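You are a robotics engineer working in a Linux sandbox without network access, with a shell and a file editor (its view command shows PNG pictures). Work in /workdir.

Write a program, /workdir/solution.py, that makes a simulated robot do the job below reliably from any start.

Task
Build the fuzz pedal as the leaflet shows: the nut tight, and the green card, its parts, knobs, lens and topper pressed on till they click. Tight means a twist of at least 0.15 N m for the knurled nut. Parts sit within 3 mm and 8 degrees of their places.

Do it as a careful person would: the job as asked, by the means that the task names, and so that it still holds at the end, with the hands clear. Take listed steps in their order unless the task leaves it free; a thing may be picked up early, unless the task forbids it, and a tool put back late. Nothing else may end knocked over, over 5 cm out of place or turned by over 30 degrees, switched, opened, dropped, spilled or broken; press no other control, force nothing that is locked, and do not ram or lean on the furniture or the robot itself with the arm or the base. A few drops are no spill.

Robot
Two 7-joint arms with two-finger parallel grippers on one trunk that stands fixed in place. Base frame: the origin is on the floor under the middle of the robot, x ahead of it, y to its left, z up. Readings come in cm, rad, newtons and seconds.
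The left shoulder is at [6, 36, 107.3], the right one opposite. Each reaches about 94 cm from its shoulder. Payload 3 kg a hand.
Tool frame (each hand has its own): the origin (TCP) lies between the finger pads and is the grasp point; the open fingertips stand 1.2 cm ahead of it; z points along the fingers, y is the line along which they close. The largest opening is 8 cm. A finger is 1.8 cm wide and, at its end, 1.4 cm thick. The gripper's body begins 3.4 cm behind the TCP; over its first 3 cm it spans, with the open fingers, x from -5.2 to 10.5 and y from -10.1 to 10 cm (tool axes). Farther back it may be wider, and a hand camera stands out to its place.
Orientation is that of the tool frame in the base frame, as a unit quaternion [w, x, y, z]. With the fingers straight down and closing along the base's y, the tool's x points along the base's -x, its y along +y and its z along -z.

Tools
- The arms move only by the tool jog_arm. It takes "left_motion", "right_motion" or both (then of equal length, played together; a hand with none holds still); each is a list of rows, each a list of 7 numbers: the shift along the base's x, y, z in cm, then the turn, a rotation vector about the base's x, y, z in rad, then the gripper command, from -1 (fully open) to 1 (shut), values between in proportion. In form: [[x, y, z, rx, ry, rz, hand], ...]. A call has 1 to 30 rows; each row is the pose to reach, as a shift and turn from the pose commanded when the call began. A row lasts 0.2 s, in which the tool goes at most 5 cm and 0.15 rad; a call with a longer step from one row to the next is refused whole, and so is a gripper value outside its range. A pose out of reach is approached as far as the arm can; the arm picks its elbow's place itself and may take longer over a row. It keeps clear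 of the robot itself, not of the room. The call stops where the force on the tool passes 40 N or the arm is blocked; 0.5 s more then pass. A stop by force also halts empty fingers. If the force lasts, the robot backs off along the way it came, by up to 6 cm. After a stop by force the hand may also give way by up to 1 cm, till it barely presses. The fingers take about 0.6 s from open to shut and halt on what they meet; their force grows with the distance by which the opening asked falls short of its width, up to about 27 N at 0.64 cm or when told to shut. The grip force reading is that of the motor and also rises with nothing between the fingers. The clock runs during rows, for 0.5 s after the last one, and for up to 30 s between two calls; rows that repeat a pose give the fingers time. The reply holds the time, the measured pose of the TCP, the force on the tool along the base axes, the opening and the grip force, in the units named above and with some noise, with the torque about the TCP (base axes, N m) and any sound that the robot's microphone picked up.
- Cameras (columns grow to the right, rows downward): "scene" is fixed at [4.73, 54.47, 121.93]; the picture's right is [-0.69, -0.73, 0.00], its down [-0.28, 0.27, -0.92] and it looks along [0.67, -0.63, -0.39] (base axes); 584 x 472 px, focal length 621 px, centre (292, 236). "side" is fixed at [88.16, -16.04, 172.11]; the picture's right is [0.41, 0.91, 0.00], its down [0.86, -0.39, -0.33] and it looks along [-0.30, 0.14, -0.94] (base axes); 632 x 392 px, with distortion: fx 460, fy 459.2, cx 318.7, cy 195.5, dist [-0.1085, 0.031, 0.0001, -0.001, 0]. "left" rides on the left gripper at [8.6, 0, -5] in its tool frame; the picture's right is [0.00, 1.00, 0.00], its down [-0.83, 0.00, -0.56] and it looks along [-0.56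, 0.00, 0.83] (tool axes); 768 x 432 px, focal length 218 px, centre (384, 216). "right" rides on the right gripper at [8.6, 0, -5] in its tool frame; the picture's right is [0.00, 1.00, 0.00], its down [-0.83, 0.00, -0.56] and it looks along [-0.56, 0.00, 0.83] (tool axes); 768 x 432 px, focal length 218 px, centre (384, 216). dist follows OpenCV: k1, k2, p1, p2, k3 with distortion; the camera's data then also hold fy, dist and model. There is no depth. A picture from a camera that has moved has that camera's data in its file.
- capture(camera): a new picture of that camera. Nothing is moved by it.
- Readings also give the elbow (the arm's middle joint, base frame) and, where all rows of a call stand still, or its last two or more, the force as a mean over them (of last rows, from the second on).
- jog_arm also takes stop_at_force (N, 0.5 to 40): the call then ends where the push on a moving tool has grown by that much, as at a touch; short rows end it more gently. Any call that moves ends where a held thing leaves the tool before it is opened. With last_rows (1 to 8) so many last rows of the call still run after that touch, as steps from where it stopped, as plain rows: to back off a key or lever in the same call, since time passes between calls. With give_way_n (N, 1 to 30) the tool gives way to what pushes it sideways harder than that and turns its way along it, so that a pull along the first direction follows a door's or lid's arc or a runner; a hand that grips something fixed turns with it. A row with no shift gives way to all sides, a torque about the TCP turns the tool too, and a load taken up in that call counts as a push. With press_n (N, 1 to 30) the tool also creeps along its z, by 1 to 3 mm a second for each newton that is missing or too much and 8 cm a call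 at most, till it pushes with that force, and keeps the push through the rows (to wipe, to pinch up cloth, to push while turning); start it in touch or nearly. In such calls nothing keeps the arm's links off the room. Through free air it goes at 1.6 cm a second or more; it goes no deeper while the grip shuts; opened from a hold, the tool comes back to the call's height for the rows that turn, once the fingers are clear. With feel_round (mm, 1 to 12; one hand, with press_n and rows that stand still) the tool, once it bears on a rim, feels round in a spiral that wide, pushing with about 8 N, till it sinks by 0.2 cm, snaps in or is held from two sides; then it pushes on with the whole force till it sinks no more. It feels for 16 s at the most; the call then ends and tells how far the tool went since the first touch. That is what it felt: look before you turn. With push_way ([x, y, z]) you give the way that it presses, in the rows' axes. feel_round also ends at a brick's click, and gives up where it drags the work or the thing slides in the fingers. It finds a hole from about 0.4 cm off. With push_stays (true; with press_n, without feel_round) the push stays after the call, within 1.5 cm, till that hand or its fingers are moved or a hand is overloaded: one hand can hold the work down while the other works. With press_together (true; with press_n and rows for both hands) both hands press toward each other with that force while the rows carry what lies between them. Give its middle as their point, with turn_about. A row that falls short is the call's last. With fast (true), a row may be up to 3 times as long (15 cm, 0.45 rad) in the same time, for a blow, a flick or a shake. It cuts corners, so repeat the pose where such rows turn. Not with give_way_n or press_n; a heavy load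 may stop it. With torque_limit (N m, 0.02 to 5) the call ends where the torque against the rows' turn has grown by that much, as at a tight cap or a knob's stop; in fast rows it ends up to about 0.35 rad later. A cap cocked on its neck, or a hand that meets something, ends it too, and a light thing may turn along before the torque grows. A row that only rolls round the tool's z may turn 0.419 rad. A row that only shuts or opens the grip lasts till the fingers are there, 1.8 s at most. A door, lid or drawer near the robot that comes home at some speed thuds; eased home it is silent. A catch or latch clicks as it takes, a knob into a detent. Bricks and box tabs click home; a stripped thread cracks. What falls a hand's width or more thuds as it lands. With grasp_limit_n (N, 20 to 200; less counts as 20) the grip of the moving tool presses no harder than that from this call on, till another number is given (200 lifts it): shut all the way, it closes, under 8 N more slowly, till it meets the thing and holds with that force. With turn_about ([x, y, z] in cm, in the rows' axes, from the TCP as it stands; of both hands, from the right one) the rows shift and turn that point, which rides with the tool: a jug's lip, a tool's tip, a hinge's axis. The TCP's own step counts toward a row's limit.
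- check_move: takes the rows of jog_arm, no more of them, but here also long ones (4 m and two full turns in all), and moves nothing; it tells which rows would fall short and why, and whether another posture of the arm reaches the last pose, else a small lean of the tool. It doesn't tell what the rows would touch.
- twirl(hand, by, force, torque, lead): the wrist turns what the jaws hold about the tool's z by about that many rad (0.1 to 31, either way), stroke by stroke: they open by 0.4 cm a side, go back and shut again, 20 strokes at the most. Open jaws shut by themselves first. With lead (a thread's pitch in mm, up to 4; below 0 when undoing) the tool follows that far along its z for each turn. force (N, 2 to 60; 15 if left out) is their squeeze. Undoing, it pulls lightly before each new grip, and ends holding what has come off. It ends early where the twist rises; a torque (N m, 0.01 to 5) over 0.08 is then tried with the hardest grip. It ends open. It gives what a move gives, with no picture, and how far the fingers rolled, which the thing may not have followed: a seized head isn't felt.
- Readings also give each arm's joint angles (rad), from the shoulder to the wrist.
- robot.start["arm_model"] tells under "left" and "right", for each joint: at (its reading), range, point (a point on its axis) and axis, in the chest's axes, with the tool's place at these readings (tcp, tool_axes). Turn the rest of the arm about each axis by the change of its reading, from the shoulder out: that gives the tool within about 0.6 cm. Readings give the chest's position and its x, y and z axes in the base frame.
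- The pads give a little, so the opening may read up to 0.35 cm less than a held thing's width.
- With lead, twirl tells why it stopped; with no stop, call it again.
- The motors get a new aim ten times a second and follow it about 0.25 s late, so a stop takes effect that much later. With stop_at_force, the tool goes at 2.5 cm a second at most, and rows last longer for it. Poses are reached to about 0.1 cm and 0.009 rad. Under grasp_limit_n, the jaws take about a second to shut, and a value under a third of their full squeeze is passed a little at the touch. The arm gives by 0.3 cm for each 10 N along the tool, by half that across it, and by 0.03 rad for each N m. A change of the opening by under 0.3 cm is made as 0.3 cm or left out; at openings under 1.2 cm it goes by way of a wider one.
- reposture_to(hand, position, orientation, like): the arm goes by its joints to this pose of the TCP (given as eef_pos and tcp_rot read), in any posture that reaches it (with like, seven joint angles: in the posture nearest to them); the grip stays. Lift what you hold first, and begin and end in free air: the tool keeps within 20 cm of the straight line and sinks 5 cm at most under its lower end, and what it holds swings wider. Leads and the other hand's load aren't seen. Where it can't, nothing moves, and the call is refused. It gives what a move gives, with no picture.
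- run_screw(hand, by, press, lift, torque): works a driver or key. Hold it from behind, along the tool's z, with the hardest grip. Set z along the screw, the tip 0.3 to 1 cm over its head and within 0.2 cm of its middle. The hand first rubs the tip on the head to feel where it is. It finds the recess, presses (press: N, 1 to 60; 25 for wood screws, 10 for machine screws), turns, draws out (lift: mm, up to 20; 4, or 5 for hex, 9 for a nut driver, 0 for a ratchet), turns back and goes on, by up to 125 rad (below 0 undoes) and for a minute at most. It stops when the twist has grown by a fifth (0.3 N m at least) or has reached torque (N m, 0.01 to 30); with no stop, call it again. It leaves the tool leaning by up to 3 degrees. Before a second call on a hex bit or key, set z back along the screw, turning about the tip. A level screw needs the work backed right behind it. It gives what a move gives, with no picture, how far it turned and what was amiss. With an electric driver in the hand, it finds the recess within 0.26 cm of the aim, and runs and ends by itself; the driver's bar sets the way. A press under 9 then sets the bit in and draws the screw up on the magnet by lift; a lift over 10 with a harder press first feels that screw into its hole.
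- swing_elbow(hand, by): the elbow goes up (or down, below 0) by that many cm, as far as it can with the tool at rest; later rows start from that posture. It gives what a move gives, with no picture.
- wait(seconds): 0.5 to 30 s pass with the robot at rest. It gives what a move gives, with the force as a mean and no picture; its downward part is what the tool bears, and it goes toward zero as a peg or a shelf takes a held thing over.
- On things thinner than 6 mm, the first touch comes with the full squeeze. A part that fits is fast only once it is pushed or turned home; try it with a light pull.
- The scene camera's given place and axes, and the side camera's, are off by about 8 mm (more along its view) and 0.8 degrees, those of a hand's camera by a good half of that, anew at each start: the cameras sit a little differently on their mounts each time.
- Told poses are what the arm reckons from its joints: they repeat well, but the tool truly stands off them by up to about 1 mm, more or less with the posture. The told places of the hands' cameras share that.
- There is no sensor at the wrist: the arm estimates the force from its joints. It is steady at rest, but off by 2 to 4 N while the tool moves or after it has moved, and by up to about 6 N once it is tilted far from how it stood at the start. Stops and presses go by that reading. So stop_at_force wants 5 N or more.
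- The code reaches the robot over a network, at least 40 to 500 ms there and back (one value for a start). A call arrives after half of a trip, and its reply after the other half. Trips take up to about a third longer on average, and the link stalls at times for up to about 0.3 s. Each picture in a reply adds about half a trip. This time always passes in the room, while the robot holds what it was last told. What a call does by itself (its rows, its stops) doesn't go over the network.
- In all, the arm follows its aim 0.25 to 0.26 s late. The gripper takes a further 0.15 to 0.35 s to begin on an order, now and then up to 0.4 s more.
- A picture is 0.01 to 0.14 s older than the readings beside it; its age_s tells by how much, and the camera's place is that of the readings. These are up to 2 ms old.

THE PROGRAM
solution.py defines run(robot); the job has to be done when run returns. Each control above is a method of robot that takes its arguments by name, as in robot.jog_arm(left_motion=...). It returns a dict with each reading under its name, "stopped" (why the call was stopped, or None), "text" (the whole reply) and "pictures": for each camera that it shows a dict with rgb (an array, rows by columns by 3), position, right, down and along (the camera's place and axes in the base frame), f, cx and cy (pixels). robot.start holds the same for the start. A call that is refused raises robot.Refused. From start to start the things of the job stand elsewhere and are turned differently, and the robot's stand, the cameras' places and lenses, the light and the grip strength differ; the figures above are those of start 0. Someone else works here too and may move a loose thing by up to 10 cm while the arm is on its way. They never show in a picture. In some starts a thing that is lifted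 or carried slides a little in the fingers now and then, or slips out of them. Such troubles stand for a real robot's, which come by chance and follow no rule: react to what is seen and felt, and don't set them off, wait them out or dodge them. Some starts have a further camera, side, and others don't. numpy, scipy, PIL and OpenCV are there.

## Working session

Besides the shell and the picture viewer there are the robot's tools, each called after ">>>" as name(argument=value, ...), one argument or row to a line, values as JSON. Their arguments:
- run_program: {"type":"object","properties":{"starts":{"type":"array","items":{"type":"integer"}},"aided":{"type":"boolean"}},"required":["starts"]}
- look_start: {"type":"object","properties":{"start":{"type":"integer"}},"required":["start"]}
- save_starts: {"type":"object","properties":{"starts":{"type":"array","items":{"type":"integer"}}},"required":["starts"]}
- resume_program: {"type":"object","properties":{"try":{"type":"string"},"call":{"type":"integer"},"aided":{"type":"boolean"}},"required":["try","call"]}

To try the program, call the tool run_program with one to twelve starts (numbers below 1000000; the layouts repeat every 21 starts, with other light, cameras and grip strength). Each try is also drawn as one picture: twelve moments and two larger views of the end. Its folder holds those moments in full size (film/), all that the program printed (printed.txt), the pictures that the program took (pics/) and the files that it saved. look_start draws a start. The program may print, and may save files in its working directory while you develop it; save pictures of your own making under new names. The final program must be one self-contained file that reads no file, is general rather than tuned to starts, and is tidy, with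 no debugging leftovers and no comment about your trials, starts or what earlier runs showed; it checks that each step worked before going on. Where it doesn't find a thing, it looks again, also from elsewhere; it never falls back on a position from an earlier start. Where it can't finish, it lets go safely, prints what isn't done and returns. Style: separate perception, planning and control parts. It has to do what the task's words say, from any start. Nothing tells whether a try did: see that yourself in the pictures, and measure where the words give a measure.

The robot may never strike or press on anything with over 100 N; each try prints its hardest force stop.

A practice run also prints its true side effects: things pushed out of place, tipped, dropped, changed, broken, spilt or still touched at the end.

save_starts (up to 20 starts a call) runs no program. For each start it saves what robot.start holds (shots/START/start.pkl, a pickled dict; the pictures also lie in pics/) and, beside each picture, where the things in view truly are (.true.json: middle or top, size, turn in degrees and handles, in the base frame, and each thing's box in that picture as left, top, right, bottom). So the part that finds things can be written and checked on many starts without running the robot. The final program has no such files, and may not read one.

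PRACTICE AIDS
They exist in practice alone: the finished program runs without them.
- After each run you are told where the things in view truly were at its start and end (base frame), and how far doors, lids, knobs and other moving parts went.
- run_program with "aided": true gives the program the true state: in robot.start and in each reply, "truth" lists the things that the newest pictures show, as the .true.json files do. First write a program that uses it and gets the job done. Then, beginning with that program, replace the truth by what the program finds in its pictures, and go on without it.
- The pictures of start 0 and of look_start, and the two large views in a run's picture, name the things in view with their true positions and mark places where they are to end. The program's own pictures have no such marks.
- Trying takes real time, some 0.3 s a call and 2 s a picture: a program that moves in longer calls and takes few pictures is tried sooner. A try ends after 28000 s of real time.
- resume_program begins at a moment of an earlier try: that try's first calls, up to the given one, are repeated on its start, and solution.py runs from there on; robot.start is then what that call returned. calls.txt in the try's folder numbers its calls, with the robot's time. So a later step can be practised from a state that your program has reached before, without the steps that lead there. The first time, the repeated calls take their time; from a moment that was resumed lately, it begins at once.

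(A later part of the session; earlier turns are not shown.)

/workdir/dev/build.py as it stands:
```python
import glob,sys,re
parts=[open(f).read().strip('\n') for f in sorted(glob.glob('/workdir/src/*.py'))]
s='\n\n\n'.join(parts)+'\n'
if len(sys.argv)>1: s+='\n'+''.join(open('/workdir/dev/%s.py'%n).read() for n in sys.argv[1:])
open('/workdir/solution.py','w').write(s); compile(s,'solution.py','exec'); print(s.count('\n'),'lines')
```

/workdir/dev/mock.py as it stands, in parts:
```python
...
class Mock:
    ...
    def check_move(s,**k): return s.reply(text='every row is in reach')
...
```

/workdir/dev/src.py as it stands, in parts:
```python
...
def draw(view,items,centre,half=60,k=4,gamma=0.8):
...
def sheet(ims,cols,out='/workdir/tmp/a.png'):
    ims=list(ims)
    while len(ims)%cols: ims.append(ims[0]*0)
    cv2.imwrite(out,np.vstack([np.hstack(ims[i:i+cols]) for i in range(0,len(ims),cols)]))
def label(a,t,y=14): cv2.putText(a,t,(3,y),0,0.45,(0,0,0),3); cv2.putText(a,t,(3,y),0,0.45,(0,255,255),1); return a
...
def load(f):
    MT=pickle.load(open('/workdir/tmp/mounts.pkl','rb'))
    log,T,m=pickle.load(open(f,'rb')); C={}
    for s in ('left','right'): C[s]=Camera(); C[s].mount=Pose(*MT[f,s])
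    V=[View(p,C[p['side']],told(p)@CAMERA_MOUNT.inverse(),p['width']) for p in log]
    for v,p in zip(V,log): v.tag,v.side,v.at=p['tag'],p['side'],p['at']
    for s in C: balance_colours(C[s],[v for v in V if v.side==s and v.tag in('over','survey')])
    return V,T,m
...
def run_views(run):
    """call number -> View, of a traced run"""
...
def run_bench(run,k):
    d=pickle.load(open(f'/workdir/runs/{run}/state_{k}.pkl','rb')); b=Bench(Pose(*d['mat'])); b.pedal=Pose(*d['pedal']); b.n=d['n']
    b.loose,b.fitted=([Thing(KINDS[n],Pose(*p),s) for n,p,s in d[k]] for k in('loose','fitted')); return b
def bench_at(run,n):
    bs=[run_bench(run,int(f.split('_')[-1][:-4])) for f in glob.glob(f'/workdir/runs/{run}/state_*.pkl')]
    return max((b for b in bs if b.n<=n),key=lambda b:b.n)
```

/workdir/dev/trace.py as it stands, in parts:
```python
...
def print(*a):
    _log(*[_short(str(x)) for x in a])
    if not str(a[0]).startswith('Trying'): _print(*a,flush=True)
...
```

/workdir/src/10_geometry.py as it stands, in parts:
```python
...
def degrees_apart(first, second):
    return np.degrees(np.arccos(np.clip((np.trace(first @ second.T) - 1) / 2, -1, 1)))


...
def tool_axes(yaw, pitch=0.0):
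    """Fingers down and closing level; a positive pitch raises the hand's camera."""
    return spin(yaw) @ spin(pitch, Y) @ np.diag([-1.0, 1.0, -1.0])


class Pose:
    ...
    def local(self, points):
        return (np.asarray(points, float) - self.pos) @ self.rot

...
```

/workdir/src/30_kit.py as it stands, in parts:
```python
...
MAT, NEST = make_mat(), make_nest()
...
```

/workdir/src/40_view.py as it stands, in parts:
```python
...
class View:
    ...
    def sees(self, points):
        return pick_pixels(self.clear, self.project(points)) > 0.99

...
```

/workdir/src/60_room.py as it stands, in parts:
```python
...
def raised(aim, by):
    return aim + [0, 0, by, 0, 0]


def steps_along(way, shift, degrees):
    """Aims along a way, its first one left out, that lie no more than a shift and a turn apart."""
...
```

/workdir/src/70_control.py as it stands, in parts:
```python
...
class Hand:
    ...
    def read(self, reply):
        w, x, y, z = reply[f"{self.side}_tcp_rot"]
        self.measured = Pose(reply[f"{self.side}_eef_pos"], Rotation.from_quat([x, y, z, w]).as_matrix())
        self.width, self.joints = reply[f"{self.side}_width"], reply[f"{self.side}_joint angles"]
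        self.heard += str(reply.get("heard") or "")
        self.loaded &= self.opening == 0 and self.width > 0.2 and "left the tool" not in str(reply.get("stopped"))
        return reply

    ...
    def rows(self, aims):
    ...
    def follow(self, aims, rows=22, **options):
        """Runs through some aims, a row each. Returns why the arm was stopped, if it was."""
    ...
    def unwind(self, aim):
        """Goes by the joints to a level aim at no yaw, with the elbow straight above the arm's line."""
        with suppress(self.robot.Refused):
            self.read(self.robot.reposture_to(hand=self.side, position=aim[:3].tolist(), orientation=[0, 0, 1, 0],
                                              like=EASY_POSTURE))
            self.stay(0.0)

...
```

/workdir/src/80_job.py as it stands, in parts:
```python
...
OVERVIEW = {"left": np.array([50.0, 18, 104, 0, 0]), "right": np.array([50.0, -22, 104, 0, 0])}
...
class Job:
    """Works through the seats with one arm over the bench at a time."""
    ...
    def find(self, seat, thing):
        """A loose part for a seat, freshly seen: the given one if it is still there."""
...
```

View /workdir/runs/027_start15/film.png

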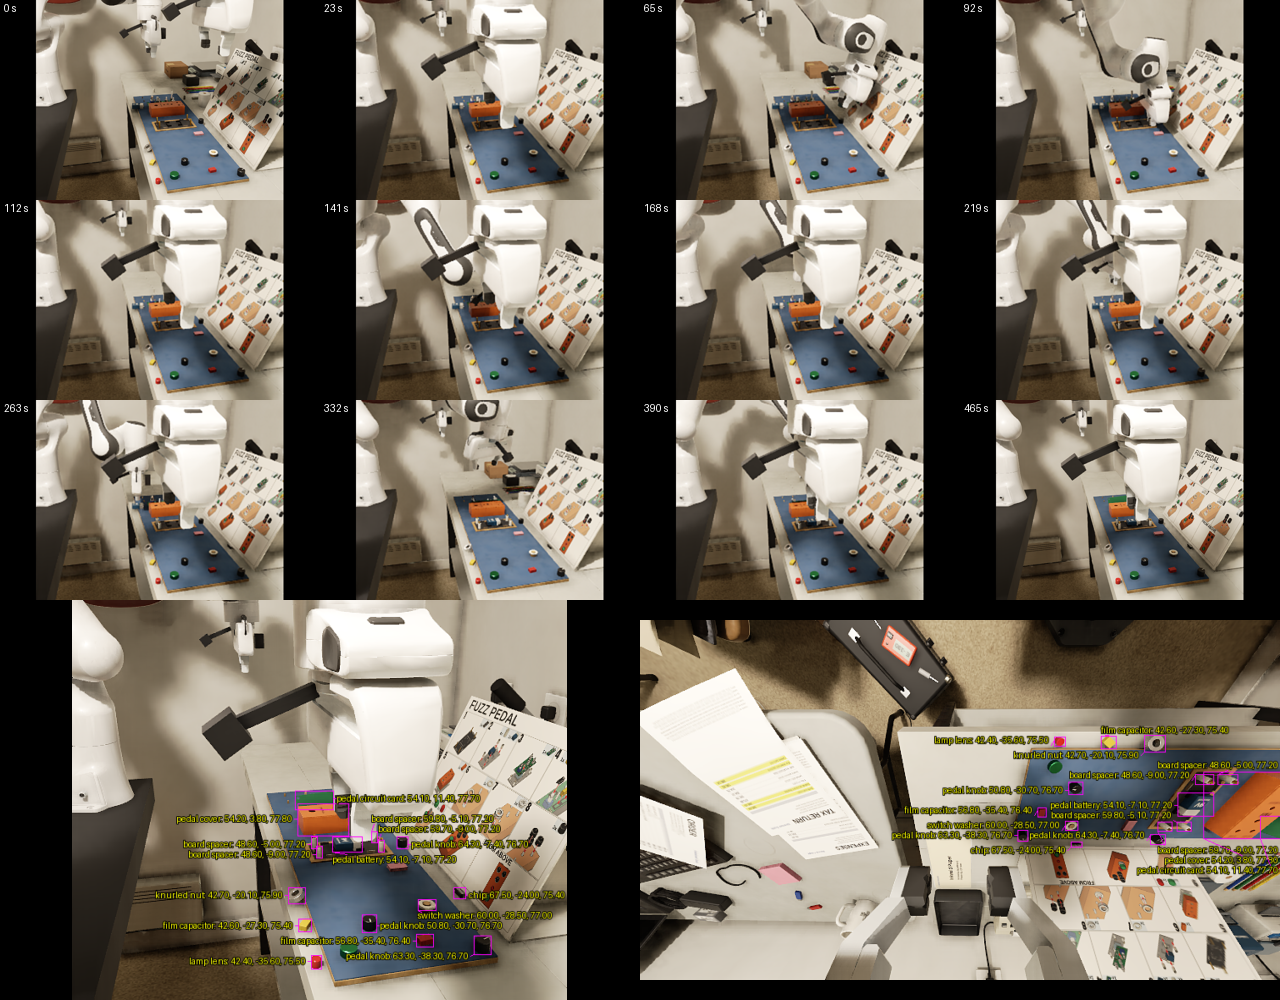

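```bash
cd /workdir; for d in runs/02[237]_start*; do python3 - "$d" <<'E'
import sys,re
d=sys.argv[1]
try: L=open(d+'/trace.txt').read().split('\n')
except OSError: sys.exit()
cur='';n=0
for i,l in enumerate(L):
    if '=====' in l: cur=l.split('=====')[1][:14]
    if ' FIT ' in l or ' MAT ' in l: n+=1; mv=l
    if 'left the tool' in l and 'Trying' not in l or 'slipped' in l: print(d[5:],cur,'carry',n,'|',mv[mv.find('('):].split('TRUE')[0],'|',l[10:60]); print('        ',[x[:130] for x in L[i+1:i+5] if 'TRUE' in x][:1])
E
done; grep -B4 -A6 '^\[292\]' runs/027_start17/trace.txt | cut -c1-170
```

```text
022_start1  2 spacer cpu3 carry 3 | (-9.30,30.59,1.42)y-45p0 > (-5.60,-2.00,1.70)y-45p0   | jog  (-8.11,20.75,6.06) F [-1.0, 3.0, 2.0] w0.0  t
         ['[111]  NOT spacer (-8.11,20.75,5.61) yaw-1 t0 s-0.37 v2  TRUE d[-0.7, 5.4, -4.7] y-115 t0']
022_start1  3 spacer cpu4 carry 5 | (-7.11,39.00,0.78)y-60p0 > (-5.60,2.00,2.07)y-60p0   | jog  (-6.75,31.70,6.92) F [0.0, 1.0, -1.0] w0.0  t
         ['[154]  NOT spacer (-6.75,31.70,6.10) yaw1 t0 s-0.17 v2  TRUE d[-0.4, 5.2, -6.2] y-128 t0']
023_start11  13 knob cpu67 carry 18 | (4.78,-16.59,1.32)y-78p0 > (4.60,1.70,5.62)y90p0   | jog  (4.78,-13.53,7.98) F [0.0, 1.0, -1.0] w0.0  t
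         ['[505]  NOT knob (4.59,-13.30,7.39) yaw-139 t0 s-0.06 v2  TRUE d[0.1, -1.3, -6.7] y-169 t0']
023_start9  4 battery cpu carry 6 | (11.16,25.38,1.65)y-0p-10 > (4.55,27.16,1.84)y-60p-32   | jog  (11.13,25.36,4.39) F [-0.0, -0.0, -0.0] w4.21
         ['[178]  see battery (11.96,25.59,0.65) yaw-10 t18 s0.66 v1  TRUE d[0.1, -0.1, -0.2] y-9 t15']
027_start15  5 card cpu35  carry 6 | (-0.00,19.23,1.45)y0p0 > (0.00,0.00,2.83)y0p0   | jog  (0.09,8.65,6.02) F [0.0, 2.0, 0.0] w2.68  the
         ['[183]  NOT card (0.09,8.65,5.57) yaw0 t0 s-0.36 v2  TRUE d[-0.1, 7.6, -2.5] y0 t61']
[274]   push 27 proud 0.34 
[276]   push 33 proud 0.31 
[283]  see red capacitor (0.26,-1.70,3.14) yaw0 t1 s0.99 v2  TRUE d[0.1, -0.1, -0.0] y-180 t170
[287]  FIT r c0.4 d0.80 p0.1 w1.80 (0.24,-2.06,4.06)y91p0 > (0.32,-2.08,4.02)y90p0  TRUE d[0.1, -0.1, -0.1] y-180 t170
[292]   load d[0.05, -0.0, 0.09] m0.10 w1.99  TRUE d[0.1, -0.2, 0.3] y-168 t165
[294]     jog 7 (0.43,-2.01,4.00) F [-2.0, -1.0, 1.0] w1.76  touch   
[294]   let go (0.43,-1.66,2.48)
[303]  see red capacitor (0.30,-1.73,3.23) yaw-0 t1 s0.75 v2  TRUE d[0.1, -0.1, -0.1] y179 t170
[307]   push 20 proud 0.32 
[309]   push 27 proud 0.34 
[311]   push 33 proud 0.32 
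```

```bash
cd /workdir; cat dev/src.py dev/t_plan.py dev/t_match.py dev/t_stock.py dev/probe_posture.py
```

```text
import glob,pickle,sys,time
for _f in sorted(glob.glob('/workdir/src/*.py')): exec(compile(open(_f).read(),_f,'exec'))
np.set_printoptions(suppress=True,precision=3,linewidth=170)
RUNS=sorted(glob.glob('/workdir/runs/01[78]*/log.pkl'))
def draw(view,items,centre,half=60,k=4,gamma=0.8):
    u,v=view.project(np.array(centre,float)); u,v=int(u)-half,int(v)-half
    a=cv2.copyMakeBorder(view.raw,400,400,400,400,cv2.BORDER_CONSTANT); u=int(np.clip(u,-400,768+400-2*half)); v=int(np.clip(v,-400,432+400-2*half))
    a=a[v+400:v+400+2*half,u+400:u+400+2*half,::-1]
    a=cv2.resize((255*(a/255.)**gamma).astype(np.uint8),None,fx=k,fy=k,interpolation=cv2.INTER_CUBIC)
    for shape,pose,*col in items:
        p,_=visible_samples(shape,pose,view)
        for q in (view.project(p)-[u,v]+.5)*k-.5: cv2.circle(a,tuple((q*16).astype(int).tolist()),18,col[0] if col else (255,0,255),-1,cv2.LINE_AA,4)
    return a[::-1,::-1].copy()
def sheet(ims,cols,out='/workdir/tmp/a.png'):
    ims=list(ims)
    while len(ims)%cols: ims.append(ims[0]*0)
    cv2.imwrite(out,np.vstack([np.hstack(ims[i:i+cols]) for i in range(0,len(ims),cols)]))
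def label(a,t,y=14): cv2.putText(a,t,(3,y),0,0.45,(0,0,0),3); cv2.putText(a,t,(3,y),0,0.45,(0,255,255),1); return a
def told(p):
    u,_,vt=np.linalg.svd(np.column_stack([p['right'],p['down'],p['along']])); return Pose(p['position'],u@vt)
def load(f):
    MT=pickle.load(open('/workdir/tmp/mounts.pkl','rb'))
    log,T,m=pickle.load(open(f,'rb')); C={}
    for s in ('left','right'): C[s]=Camera(); C[s].mount=Pose(*MT[f,s])
    V=[View(p,C[p['side']],told(p)@CAMERA_MOUNT.inverse(),p['width']) for p in log]
    for v,p in zip(V,log): v.tag,v.side,v.at=p['tag'],p['side'],p['at']
    for s in C: balance_colours(C[s],[v for v in V if v.side==s and v.tag in('over','survey')])
    return V,T,m
def ortho(view,c,z,hx,hy,ppc=40,gamma=0.7,ticks=True):
    xs=c[0]+hx-(np.arange(int(2*hx*ppc))+.5)/ppc; ys=c[1]+hy-(np.arange(int(2*hy*ppc))+.5)/ppc
    P=np.stack(np.broadcast_arrays(xs[:,None],ys[None,:],np.float64(z)),-1)
    a=cv2.remap(view.raw,*view.project(P).astype(np.float32).transpose(2,0,1),cv2.INTER_CUBIC)[...,::-1]
    a=np.ascontiguousarray((255*(a/255.)**gamma).astype(np.uint8))
    if ticks:
        for i in range(-int(hx),int(hx)+1):
            for j in range(-int(hy),int(hy)+1):
                cv2.circle(a,(int((hy-j)*ppc),int((hx-i)*ppc)),2 if i==j==0 else 1,(255,0,255),-1)
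    return a
def pic(path,camera=None,opening=8,hand=None,mount=None):
    import json
    p=json.load(open(path[:-4]+'.json')); p['rgb']=cv2.imread(path)[...,::-1].copy()
    return View(p,camera or Camera(),Pose(*hand) if hand else told(p)@(mount or CAMERA_MOUNT).inverse(),opening)
def run_views(run):
    """call number -> View, of a traced run"""
    run='/workdir/runs/'+run
    vs=pickle.load(open(run+'/views.pkl','rb')); d=pickle.load(open(run+'/state_0.pkl','rb')); C={}; M={}
    for s,(m,g,*_) in d['hands'].items(): C[s]=Camera(); C[s].mount=Pose(*m); C[s].gain=g
    if len(vs[0])==3:
        st=pickle.load(open('/workdir/shots/%s/start.pkl'%run.split('start')[1],'rb'))
        for s in C:
            w,x,y,z=st[s+'_tcp_rot']; M[s]=Pose((Pose(st[s+'_eef_pos'],Rotation.from_quat([x,y,z,w]).as_matrix()).inverse()@told(st['pictures'][s])).pos,CAMERA_MOUNT.rot)
    fs=sorted([f for f in glob.glob(run+'/pics/*.png') if f.endswith(('left.png','right.png')) and not f.split('/')[-1].startswith('000')],key=lambda f:int(f.split('/')[-1].split('_')[0]))
    class L(dict):
        def __missing__(s,n):
            i=[v[0] for v in vs].index(n); v=vs[i]; s[n]=pic(fs[i],C[v[1]],v[2],v[3] if len(v)>3 else None,M.get(v[1])); s[n].n=n; s[n].side=v[1]; s[n].truth=v[4] if len(v)>4 else None; return s[n]
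    V=L(); V.list=[v[0] for v in vs]; V.files=fs; V.run=run; return V
def run_bench(run,k):
    d=pickle.load(open(f'/workdir/runs/{run}/state_{k}.pkl','rb')); b=Bench(Pose(*d['mat'])); b.pedal=Pose(*d['pedal']); b.n=d['n']
    b.loose,b.fitted=([Thing(KINDS[n],Pose(*p),s) for n,p,s in d[k]] for k in('loose','fitted')); return b
def bench_at(run,n):
    bs=[run_bench(run,int(f.split('_')[-1][:-4])) for f in glob.glob(f'/workdir/runs/{run}/state_*.pkl')]
    return max((b for b in bs if b.n<=n),key=lambda b:b.n)
exec(open('/workdir/dev/src.py').read())
import os
def bench_of(f):
    c=f[:-8]+'/bench.pkl'
    if not os.path.exists(c):
        V,T,m=load(f); S=[v for v in V if v.tag=='survey']
        mat,met=fit(MAT,Pose(m),S,(1,1,0,0,0,2),(12,8,5,3,2)); B=Bench(mat); B.locate_pedal(S); B.take_stock(S,KINDS.values())
        N=[v for v in V if v.tag[:2]=='na' or v.tag[:2]=='ne']
        L=[(t if t.kind.radius>5 else B.match(t.kind,t.pose.pos,N+S)) for t in B.loose]
        pickle.dump((mat.pos,mat.rot,B.pedal.pos,B.pedal.rot,[(t.kind.name,t.pose.pos,t.pose.rot,t.score) for t in L]),open(c,'wb'))
    a,b,p,q,L=pickle.load(open(c,'rb')); B=Bench(Pose(a,b)); B.pedal=Pose(p,q); B.loose=[Thing(KINDS[n],Pose(x,r),s) for n,x,r,s in L]
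    return B
def show(B,m):
    g=m.grip; L=lambda a:f"({B.mat.local(a[:3])[0]:.1f},{B.mat.local(a[:3])[1]:.1f},{a[2]-76:.2f} {a[3]:.0f} {a[4]:.0f})"
    return f"{'FIT' if m.seat else 'mat'} {m.side[0]} c{m.cost:.1f} d{g.depth:.2f} p{g.price:.1f} w{g.width:.1f}+{g.opening-g.width:.1f} h({g.held.pos[0]:.2f},{g.held.pos[2]:.2f}) {L(m.pick)}>{L(m.put)}"
if __name__=='__main__':
  for f in [f for f in RUNS if any(f[-10:-8].endswith(a) for a in sys.argv[1:] if a[0]!='-')]:
    B=bench_of(f); side='left'; out=f[-10:-8]+f' mat {B.mat.pos[:2].round(0)}'; T0=time.time()
    for seat in SEATS:
        c=[t for t in B.loose if t.kind is seat.kind]
        if not c: out+=f'\n  no {seat.kind.name}'; continue
        th=c[0]; line=f'\n {seat.kind.name[:6]} {B.mat.local(th.pose.pos).round(1)} t{th.pose.tilt:.0f}'; odd=False
        for k in range(5):
            t0=time.time(); m=next(Planner(B,th,seat,side).moves(),None)
            if m is None: line+=' NONE'; odd=True; break
            line+=('\n       ' if k else ' ')+show(B,m)+f' {time.time()-t0:.1f}s'; side=m.side; th.pose=m.outcome; odd|=m.cost>3.5 or k>1
            if m.seat: break
        if odd or '-v' in sys.argv: out+=line
        B.loose.remove(th); B.fitted.append(Thing(seat.kind,seat.pose(seat.home or seat.rest)))
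    print(out,f'\n  {time.time()-T0:.0f}s',flush=True)
exec(open('/workdir/dev/src.py').read())
NAME={'board spacer':'spacer','pedal battery':'battery','chip':'chip','switch washer':'washer','knurled nut':'nut','pedal knob':'knob','topper':'topper','lamp lens':'lens'}
def leans_at(p,m,kind):
    d=p[:2]-m[:2]; out=[]
    if np.all(np.abs(d)<MAT_SIZE/2+kind.radius):
        for a in (0,1):
            if abs(d[a])>MAT_SIZE[a]/2-0.4:
                ax=np.cross(Z,np.eye(3)[a]*np.sign(d[a])); out+=[spin(t,ax) for t in (20,38)]
    return out
want=sys.argv[1].split(','); ims=[]; res=[]; STAT={}; FITS=[]
for f in RUNS:
    V,T,m=load(f); mat=Pose(m); G=Relief(m,np.array([20,50]),0.05).add(MAT,mat)
    for i,v in enumerate(V):
        if not v.tag.startswith('nadir'): continue
        _,n,x,y=v.tag.split(':')
        if not any(w in n for w in want): continue
        t=min([t for t in T if t['name']==n],key=lambda t:abs(t['centre'][0]-float(x))+abs(t['centre'][1]-float(y)))
        c=np.array(t['centre']); vs=[u for u in V[i:i+2] if u.tag.endswith(v.tag[5:])]
        if n=='film capacitor':
            k=KINDS['red capacitor' if pick_pixels(v.tint('red'),v.project(c))>pick_pixels(v.tint('yellow'),v.project(c)) else 'yellow capacitor']
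        else: k=KINDS[NAME[n]]
        t0=time.time(); th=match_part(k,c+[.2,-.2,0],vs,G,[(MAT,mat)],leans_at(c,m,k),1.6 if n=='topper' else .7); dt=time.time()-t0
        FITS.append((f,[V.index(u) for u in vs],k.name,th.pose.pos,th.pose.rot,th.score))
        e=th.pose.pos-c; res.append((k.name,th.score,*e,dt))
        if np.linalg.norm(e)<.3 or n=='topper':
            for u in vs+[u for u in V if u.tag=='survey' and u.side==v.side and u.scale(c)>9]:
                for tint,pr in k.probes.items():
                    P=th.pose(pr[:,:3]); ok=((pr[:,3:]@th.pose.rot.T*unit(u.eye.pos-P)).sum(1)>.4)&u.sees(P)&~MAT.hides(mat.local(u.eye.pos),mat.local(P))
                    STAT.setdefault((k.name,tint),[]).append(pick_pixels(u.image,u.project(P[ok])))
                P=m+grid(2.5,.8)+[0,-14,0]; STAT.setdefault(('mat','blue'),[]).append(pick_pixels(u.image,u.project(P[u.sees(P)])))
        s=vs[-1].scale(c); h=int(s*k.radius*1.25)+4
        a=np.hstack([cv2.resize(draw(u,[(k.shape,th.pose)],th.pose.pos,h,130/(2*h)+.01),(130,130)) for u in (vs[0],vs[-1])])
        label(a,f"{f[-10:-8]} s{th.score:.2f} t{th.pose.tilt:.0f}/{t.get('tilt')} {e.round(2)}"); ims.append((k.name,th.score,a))
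for n in KINDS:
    r=np.array([x[1:] for x in res if x[0]==n])
    if len(r): print(n,len(r),'score',np.percentile(r[:,0],[0,10,50]).round(2),'err med',np.median(r[:,1:4],0),'max',np.abs(r[:,1:4]).max(0),'t',r[:,4].mean().round(2))
ims.sort(key=lambda x:x[1]); sheet([a for _,_,a in ims[:int(sys.argv[2])]],6)
pickle.dump(FITS,open('/workdir/tmp/fits.pkl','wb'))
exec(open('/workdir/dev/src.py').read())
for f in [f for f in RUNS if len(sys.argv)<2 or any(f[-10:-8].endswith(a) for a in sys.argv[1:])]:
    V,T,m=load(f); t0=time.time()
    ov=[v for v in V if v.tag=='over']
    mat,sc=find_mat([View(dict(rgb=v.raw,f=v.focal,cx=384,cy=216,position=(v.hand@CAMERA_MOUNT).pos,right=(v.hand@CAMERA_MOUNT).rot[:,0],down=(v.hand@CAMERA_MOUNT).rot[:,1],along=(v.hand@CAMERA_MOUNT).rot[:,2]),Camera(),8) for v in ov])
    s=f[-10:-8]
    S=[v for v in V if v.tag=='survey']
    mat,met=fit(MAT,mat,S,(1,1,0,0,0,2),(12,8,5,3,2)); B=Bench(mat); mp=B.locate_pedal(S)
    pass
    B.take_stock(S,KINDS.values()); s+=f' {time.time()-t0:.0f}s'
    used=set(); sc=[]
    for th in B.loose:
        d=[np.linalg.norm((np.array(t['centre'])-th.pose.pos)[:2 if th.kind.name in('card','topper') else 3])+(9 if th.kind.name.split()[-1] not in t['name'] else 0) for t in T]; i=int(np.argmin(d)); used.add(i)
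        yawbad=th.kind.keyed and th.pose.tilt<10 and abs(wrap(th.pose.yaw-T[i]['yaw']-90))>10
        if d[i]>(.35 if th.kind.name!='topper' else 1.3) or yawbad: s+=f'\n    BAD {th.kind.name} {(th.pose.pos-m).round(1)} s{th.score:.2f} d{d[i]:.2f} tilt {th.pose.tilt:.0f}/{T[i]["tilt"]} yaw {wrap(th.pose.yaw-T[i]["yaw"]-90):.0f}'
        sc.append((round(th.score,2),th.kind.name))
    s+=f'  low {sorted(sc)[:3]} missing {[k.name for k in KINDS.values() if B.missing(k)]}'
    for i,t in enumerate(T):
        if i not in used and not any(np.linalg.norm(np.array(t['centre'])-u['centre'])>0 and u['name']==t['name'] and sum(w['name']==t['name'] for w in T)>dict(knob=3,spacer=4,capacitor=2).get(t['name'].split()[-1],1) for u in T): s+=f'\n    MISS {t["name"]} {(np.array(t["centre"])-m).round(1)} t{t["tilt"]}'+str([(k.name,round(B.match(k,np.array(t['centre']),S).score,2)) for k in KINDS.values() if k.name.split()[-1] in t['name']])
    print(s,flush=True)
def run(robot):
    job=Job(robot); job.park(job.hands['left']); h=job.hands['right']; h.travel([OVERVIEW['right']]); rng=np.random.default_rng(1); out=open('probe.txt','w')
    last={}
    rd=h.read
    def read(r): last.update(r); return rd(r)
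    h.read=read
    def show(tag): print(tag,h.aim.round().astype(int).tolist(),np.round(last['right_joint angles'],1).tolist(),np.round(last['right_elbow']).astype(int).tolist(),file=out,flush=True)
    for by in (0.5,2.0,6.28):
        try:
            r=h.read(robot.twirl(hand='right',by=by,lead=1.0,torque=.25)); h.stay(0); show(f'twirl {by} {r["stopped"]} {[l for l in r["text"].splitlines() if "roll" in l]}')
        except robot.Refused as e: print('refused',e,file=out)
    h.opening=8; aims=[]
    while len(aims)<22:
        a=np.array([rng.uniform(44,66),rng.uniform(-42,15),rng.uniform(86,89),rng.uniform(-130,200),rng.choice([0,0,25,-15,-32,51])])
        if strain('right',a)<.9: aims.append(a)
    for fix in (0,1):
        for a in aims:
            try: h.travel([a])
            except Mishap as m: print('mishap',str(m)[:60],file=out)
            show('go')
            if fix and abs(last['right_joint angles'][2])>.5:
                r=h.read(robot.swing_elbow(hand='right',by=30)); show('   up'+str(r['stopped'] or ''))
        h.travel([OVERVIEW['right']]); show('over'); h.read(robot.swing_elbow(hand='right',by=30)); show('   up')
        try:
            r=h.read(robot.reposture_to(hand='right',position=OVERVIEW['right'][:3].tolist(),orientation=[0,0,1,0],like=[0.3,-0.2,0,2.2,0,1.1,0.3])); h.stay(0); show('repost')
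        except robot.Refused as e: print('refused',e,file=out)
```

```bash
cd /workdir; cat > tmp/v.py <<'E'
exec(open('/workdir/dev/src.py').read())
V=run_views('027_start15'); B=bench_at('027_start15',180)
ns=[n for n in V.list if 176<n<260]; c=B.pedal([0,17,2])
ns=sorted(ns,key=lambda n:np.linalg.norm(V[n].eye.pos-c)+100*(not V[n].sees(c[None])[0]))[:6]
sheet([label(draw(V[n],[],c,130,1.6),str(n)) for n in ns],3)
print([t for t in V[ns[0]].truth if 'card' in t['name']])
E
python3 tmp/v.py
```

```text
[{'name': 'pedal circuit card', 'centre': [54.2, 9.2, 79.1], 'size': [5.0, 12.2, 3.8], 'yaw': -90.0, 'tilt': 61, 'foot_top_z': [76.0, 82.2]}]
```

View /workdir/tmp/a.png

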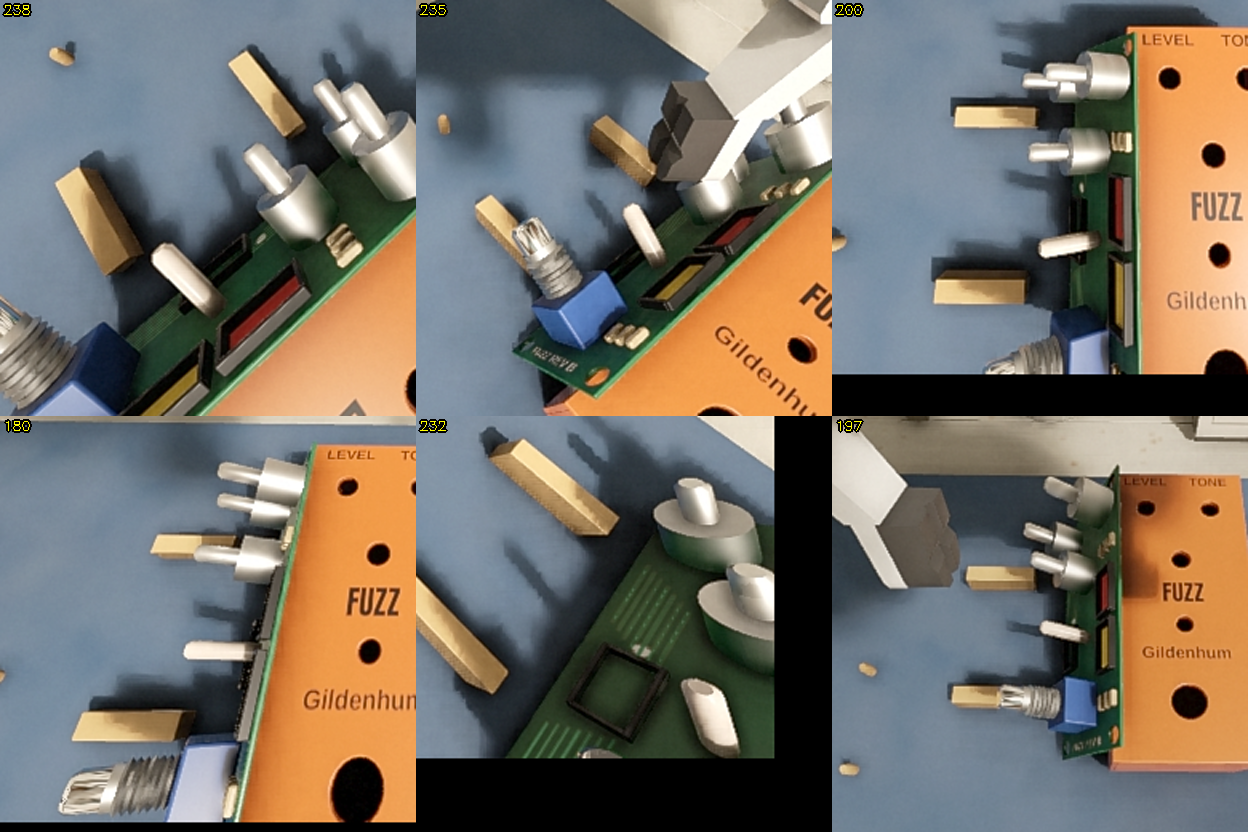

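```bash
cd /workdir; cat > tmp/v.py <<'E'
exec(open('/workdir/dev/src.py').read())
V=run_views('027_start15'); B=bench_at('027_start15',180)
vs=pickle.load(open(V.run+'/views.pkl','rb'))
last=None
for v in vs:
    c=[(t['centre'],t['yaw'],t['tilt']) for t in v[4] if 'card' in t['name']]
    if c and c!=last: print(v[0],v[1],c,B.pedal.local(v[3][0]).round(1)); last=c
ns=[n for n in V.list if 260<n]; c=B.pedal([0,17,2])
ns=sorted(ns,key=lambda n:np.linalg.norm(V[n].eye.pos-c)+100*(not V[n].sees(c[None])[0]))[:3]
sheet([label(draw(V[n],[],c,130,1.6),str(n)) for n in ns],3)
E
python3 tmp/v.py
```

```text
3 left [([54.2, 12.2, 78.8], -90.0, 0)] [-4.2 25.  28. ]
180 left [([54.2, 9.2, 79.1], -90.0, 61)] [ 6.2  8.6 10.3]
279 left [([54.1, 11.4, 77.7], 97.0, 117)] [ 7.6 20.7  5.9]
```

View /workdir/tmp/a.png

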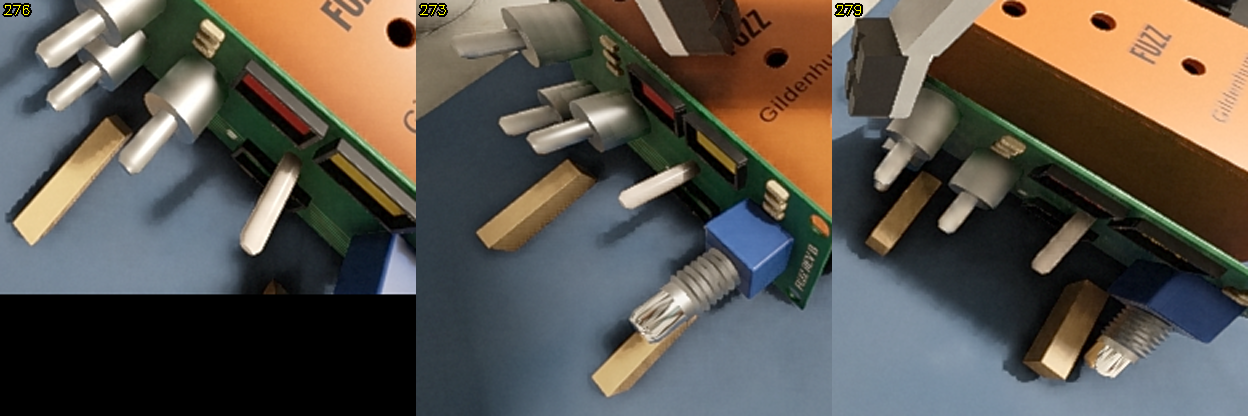

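```bash
cd /workdir
python3 - <<'E'
import pickle,numpy as np
st=pickle.load(open('/workdir/shots/16/start.pkl','rb'))
m=st['arm_model']
for s in m:
    print(s, {k:v for k,v in m[s].items() if k!='joints'} if isinstance(m[s],dict) else m[s])
    if isinstance(m[s],dict):
        for j in m[s].get('joints',[]): print('  ',j)
print([k for k in st])
E
ls runs/027_start16 | head -30; sed -n '128,140p;150,156p' runs/027_start16/calls.txt | cut -c1-200
```

```text
left {'at': [0.08779, -0.47979, 0.09983, 2.58815, 0.05358, 1.03062, 0.14888], 'range': [[-2.86234, 2.86234], [-1.72788, 1.72788], [-2.86234, 2.86234], [0.10472, 3.03687], [-2.86234, 2.86234], [-0.57596, 3.12414], [-3.64774, 2.07694]], 'point': [[6.0, 36.0, 0.0], [6.0, 36.0, 0.0], [-8.53, 37.28, 28.03], [-1.35, 35.82, 31.82], [35.36, 29.87, 19.18], [35.36, 29.87, 19.18], [44.08, 28.57, 8.49]], 'axis': [[0.0, 0.0, -1.0], [0.0877, 0.9962, 0.0], [0.4598, -0.0405, -0.8871], [0.1752, 0.9835, 0.046], [-0.8487, 0.1272, 0.5134], [0.1483, 0.9889, 0.0001], [-0.0011, 0.0001, 1.0]], 'slides': [False, False, False, False, False, False, False], 'tcp': [44.09, 28.56, -1.51], 'tool_axes': [[-1.0, 0.0, -0.0011], [0.0, 1.0, -0.0001], [0.0011, -0.0001, -1.0]]}
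right {'at': [0.25115, 0.10856, 0.10036, 2.08061, -0.01239, 0.95365, 0.35849], 'range': [[-2.86234, 2.86234], [-1.72788, 1.72788], [-2.86234, 2.86234], [0.10472, 3.03687], [-2.86234, 2.86234], [-0.57596, 3.12414], [-3.64774, 2.07694]], 'point': [[6.0, -36.0, 0.0], [6.0, -36.0, 0.0], [9.32, -35.15, 31.41], [17.01, -32.32, 30.53], [50.84, -19.76, 15.01], [50.84, -19.76, 15.01], [59.07, -16.67, 4.31]], 'axis': [[0.0, 0.0, 1.0], [-0.2485, 0.9686, 0.0], [0.1049, 0.0269, 0.9941], [-0.3437, 0.939, 0.0108], [0.7634, 0.2861, -0.5791], [-0.3505, 0.9366, 0.0007], [-0.0007, 0.0005, -1.0]], 'slides': [False, False, False, False, False, False, False], 'tcp': [59.07, -16.67, -5.69], 'tool_axes': [[-1.0, 0.0004, 0.0007], [0.0004, 1.0, 0.0005], [-0.0007, 0.0005, -1.0]]}
['stopped', 'text', 'time', 'left_eef_pos', 'left_tcp_rot', 'left_wrist_force', 'left_torque', 'left_width', 'left_gripper_force', 'left_joint angles', 'left_elbow', 'right_eef_pos', 'right_tcp_rot', 'right_wrist_force', 'right_torque', 'right_width', 'right_gripper_force', 'right_joint angles', 'right_elbow', 'chest position', 'chest axes', 'pictures', 'arm_model']
calls.txt
film
film.png
pics
printed.txt
solution.py
state_0.pkl
state_1.pkl
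state_2.pkl
state_3.pkl
trace.txt
views.pkl
128 217.1 s jog_arm
129 217.2 s capture
130 218.5 s jog_arm
131 222.8 s jog_arm
132 224.4 s jog_arm
133 229.4 s jog_arm
134 230.1 s jog_arm
135 232.9 s jog_arm
136 234.4 s jog_arm
137 236.0 s jog_arm
138 236.1 s check_move
139 236.2 s check_move
140 236.2 s check_move
150 236.8 s check_move
151 236.8 s check_move
152 238.0 s jog_arm
153 241.2 s jog_arm
154 241.2 s capture
155 241.8 s check_move
156 241.8 s check_move
```

```bash
cd /workdir; cat > dev/probe_stuck.py <<'E'
def run(robot):
    job=Job(robot); h=job.hands['left']; out=open('probe.txt','w'); h.opening=h.width
    def show(tag): print(tag,np.round(h.measured.pos,1).tolist(),h.aim[3:].round().tolist(),round(degrees_apart(h.measured.rot,tool_axes(*h.aim[3:])),1),np.round(h.joints,2).tolist(),file=out,flush=True)
    show('at')
    for z in (86,92,98,104):
        if z>h.aim[2]: show(str(h.follow(steps_along([h.aim,raised(h.aim,z-h.aim[2])],3,7))))
    r=robot.check_move(**h.rows(steps_along([h.aim,OVERVIEW['left']],100,45))); print(r['text'],file=out)
    h.unwind(OVERVIEW['left']); show('unwound')
E
python3 dev/build.py probe_stuck
```

```text
1925 lines
```

>>> resume_program(
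  try="027_start16",
  call=137,
)

```text
start 16: the program ran to its end; ended at 244 s after 6 calls; force stops 0; side effects: none; picture: runs/028_start16/film.png
truly, at the start (base frame, cm): pedal battery middle [51.3, 44.9, 75.9], turned 172.0 degrees; board spacer middle [59.3, 32.6, 76.9], turned -119.0 degrees; board spacer middle [61.4, 35.2, 75.9], turned 173.0 degrees; board spacer middle [58.7, 28.3, 76.9], turned -68.0 degrees; board spacer middle [62.0, 39.4, 75.5], turned 95.0 degrees; pedal cover middle [43.0, 18.8, 77.8], turned -94.0 degrees; switch washer middle [55.0, -13.5, 77.0], turned -90.0 degrees; pedal circuit card middle [49.2, 27.2, 78.8], turned -90.0 degrees; chip middle [58.8, 8.6, 76.4], turned -107.0 degrees; film capacitor middle [49.4, -0.5, 76.6], turned -90.0 degrees; film capacitor middle [37.8, 6.5, 75.4], turned -176.0 degrees; knurled nut middle [52.6, -18.1, 76.4], turned 71.0 degrees; pedal knob middle [42.7, -21.9, 76.7], turned 15.0 degrees; pedal knob middle [50.1, -24.4, 76.7], turned -100.0 degrees; pedal knob middle [36.5, -10.3, 75.9], turned 92.0 degrees; lamp lens middle [38.0, -16.7, 75.5], turned -94.0 degrees
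truly, at the end (base frame, cm): pedal battery middle [51.3, 44.9, 75.9], turned 172.0 degrees; board spacer middle [54.8, 9.9, 77.2], turned -130.0 degrees; board spacer middle [43.6, 6.0, 77.2], turned -173.0 degrees; board spacer middle [54.8, 5.9, 77.2], turned -56.0 degrees; board spacer middle [43.2, -1.0, 76.5], turned 94.0 degrees; pedal cover middle [43.0, 18.8, 77.8], turned -94.0 degrees; switch washer middle [55.0, -13.5, 77.0], turned -90.0 degrees; pedal circuit card middle [49.2, 27.2, 78.8], turned -90.0 degrees; chip middle [58.8, 8.6, 76.4], turned -107.0 degrees; film capacitor middle [49.4, -0.5, 76.6], turned -90.0 degrees; film capacitor middle [37.8, 6.5, 75.4], turned -176.0 degrees; knurled nut middle [52.6, -18.1, 76.4], turned 71.0 degrees; pedal knob middle [42.7, -21.9, 76.7], turned 15.0 degrees; pedal knob middle [50.1, -24.4, 76.7], turned -100.0 degrees; pedal knob middle [36.5, -10.3, 75.9], turned 92.0 degrees; lamp lens middle [38.0, -16.7, 75.5], turned -94.0 degrees
```

>>> resume_program(
  try="027_start16",
  call=163,
)

```text
start 16: the program ran to its end; ended at 258 s after 5 calls; force stops 0; side effects: none; picture: runs/029_start16/film.png
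truly, at the start (base frame, cm): pedal battery middle [51.3, 44.9, 75.9], turned 172.0 degrees; board spacer middle [59.3, 32.6, 76.9], turned -119.0 degrees; board spacer middle [61.4, 35.2, 75.9], turned 173.0 degrees; board spacer middle [58.7, 28.3, 76.9], turned -68.0 degrees; board spacer middle [62.0, 39.4, 75.5], turned 95.0 degrees; pedal cover middle [43.0, 18.8, 77.8], turned -94.0 degrees; switch washer middle [55.0, -13.5, 77.0], turned -90.0 degrees; pedal circuit card middle [49.2, 27.2, 78.8], turned -90.0 degrees; chip middle [58.8, 8.6, 76.4], turned -107.0 degrees; film capacitor middle [49.4, -0.5, 76.6], turned -90.0 degrees; film capacitor middle [37.8, 6.5, 75.4], turned -176.0 degrees; knurled nut middle [52.6, -18.1, 76.4], turned 71.0 degrees; pedal knob middle [42.7, -21.9, 76.7], turned 15.0 degrees; pedal knob middle [50.1, -24.4, 76.7], turned -100.0 degrees; pedal knob middle [36.5, -10.3, 75.9], turned 92.0 degrees; lamp lens middle [38.0, -16.7, 75.5], turned -94.0 degrees
truly, at the end (base frame, cm): pedal battery middle [51.3, 44.9, 75.9], turned 172.0 degrees; board spacer middle [54.8, 9.9, 77.2], turned -130.0 degrees; board spacer middle [43.6, 6.0, 77.2], turned -173.0 degrees; board spacer middle [54.8, 5.9, 77.2], turned -56.0 degrees; board spacer middle [43.2, -1.0, 76.5], turned 94.0 degrees; pedal cover middle [43.0, 18.8, 77.8], turned -94.0 degrees; switch washer middle [55.0, -13.5, 77.0], turned -90.0 degrees; pedal circuit card middle [49.2, 27.2, 78.8], turned -90.0 degrees; chip middle [58.8, 8.6, 76.4], turned -107.0 degrees; film capacitor middle [49.4, -0.5, 76.6], turned -90.0 degrees; film capacitor middle [37.8, 6.5, 75.4], turned -176.0 degrees; knurled nut middle [52.6, -18.1, 76.4], turned 71.0 degrees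; pedal knob middle [42.7, -21.9, 76.7], turned 15.0 degrees; pedal knob middle [50.1, -24.4, 76.7], turned -100.0 degrees; pedal knob middle [36.5, -10.3, 75.9], turned 92.0 degrees; lamp lens middle [38.0, -16.7, 75.5], turned -94.0 degrees
```

```bash
cd /workdir; for d in $(ls -d runs/* | tail -2); do echo $d; cat $d/probe.txt | cut -c1-400; done
```

```text
runs/028_start16
at [42.8, -1.0, 80.5] [5.0, -27.0] 0.2 [1.03, 0.68, 0.06, 1.97, 2.09, -0.54, -1.04]
None [42.8, -1.0, 86.0] [5.0, -27.0] 0.4 [1.14, 0.58, -0.1, 1.92, 2.4, -0.57, -1.38]
the arm fell short [42.8, -0.9, 90.8] [5.0, -27.0] 0.2 [1.45, 0.54, -0.53, 1.88, 2.85, -0.57, -1.82]
the arm fell short [42.7, -0.7, 91.8] [4.0, -28.0] 0.9 [1.45, 0.51, -0.54, 1.9, 2.83, -0.57, -1.82]
the arm fell short [42.7, -0.6, 92.2] [4.0, -28.0] 0.8 [1.45, 0.5, -0.54, 1.9, 2.83, -0.58, -1.82]
left hand would fall short: row 1 (row 1: joint 5, 6 at its end (1 is at the shoulder); short by 21.9 cm and 0.454 rad; another posture of the arm reaches the last pose)
unwound [50.0, 18.0, 104.0] [-0.0, -0.0] 0.3 [0.35, -0.18, 0.03, 2.36, 0.01, 0.96, 0.38]
runs/029_start16
at [45.3, 15.5, 91.0] [-20.0, -11.0] 0.4 [0.18, 0.3, 0.39, 2.12, 2.88, -0.57, -2.74]
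the arm fell short [45.3, 15.6, 91.3] [-20.0, -12.0] 0.1 [0.18, 0.28, 0.39, 2.12, 2.86, -0.57, -2.72]
the arm fell short [45.2, 15.5, 91.9] [-20.0, -12.0] 0.2 [0.16, 0.27, 0.41, 2.13, 2.87, -0.57, -2.73]
the arm fell short [45.2, 15.6, 92.1] [-20.0, -13.0] 0.2 [0.16, 0.26, 0.41, 2.14, 2.88, -0.56, -2.73]
left hand would fall short: row 1 (row 1: joint 5, 6 at its end (1 is at the shoulder); short by 12.9 cm and 0.419 rad; another posture of the arm reaches the last pose)
unwound [50.0, 18.0, 104.0] [-0.0, -0.0] 0.0 [0.31, -0.18, 0.08, 2.36, 0.01, 0.96, 0.37]
```

```bash
cd /workdir; cat > tmp/v.py <<'E'
exec(open('/workdir/dev/src.py').read())
ims=[]
for run,ns in (('027_start20',(343,346,349,357)),('027_start18',(423,428)),('027_start17',None),('027_start14',None),('027_start19',None),('027_start4',None)):
    V=run_views(run); vs=pickle.load(open(V.run+'/views.pkl','rb'))
    c=np.array([t['centre'] for v in vs for t in v[4] if t['name']=='chip'][0])
    n9=run_bench(run,8).n
    best=sorted([v for v in vs if v[0]>n9 and [t for t in v[4] if t['name']=='chip' and np.linalg.norm(t['centre']-c)<.3]],key=lambda v:np.linalg.norm(V[v[0]].eye.pos-c)+100*(not V[v[0]].sees(c[None])[0]))[:4 if '20' in run else 2 if run[-2:] in('18','17') else 1]
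    for v in best: ims.append(label(draw(V[v[0]],[],c,30,5),f'{run[9:]} {v[0]}'))
sheet(ims,4)
E
python3 tmp/v.py
```

```text
(no output)
```

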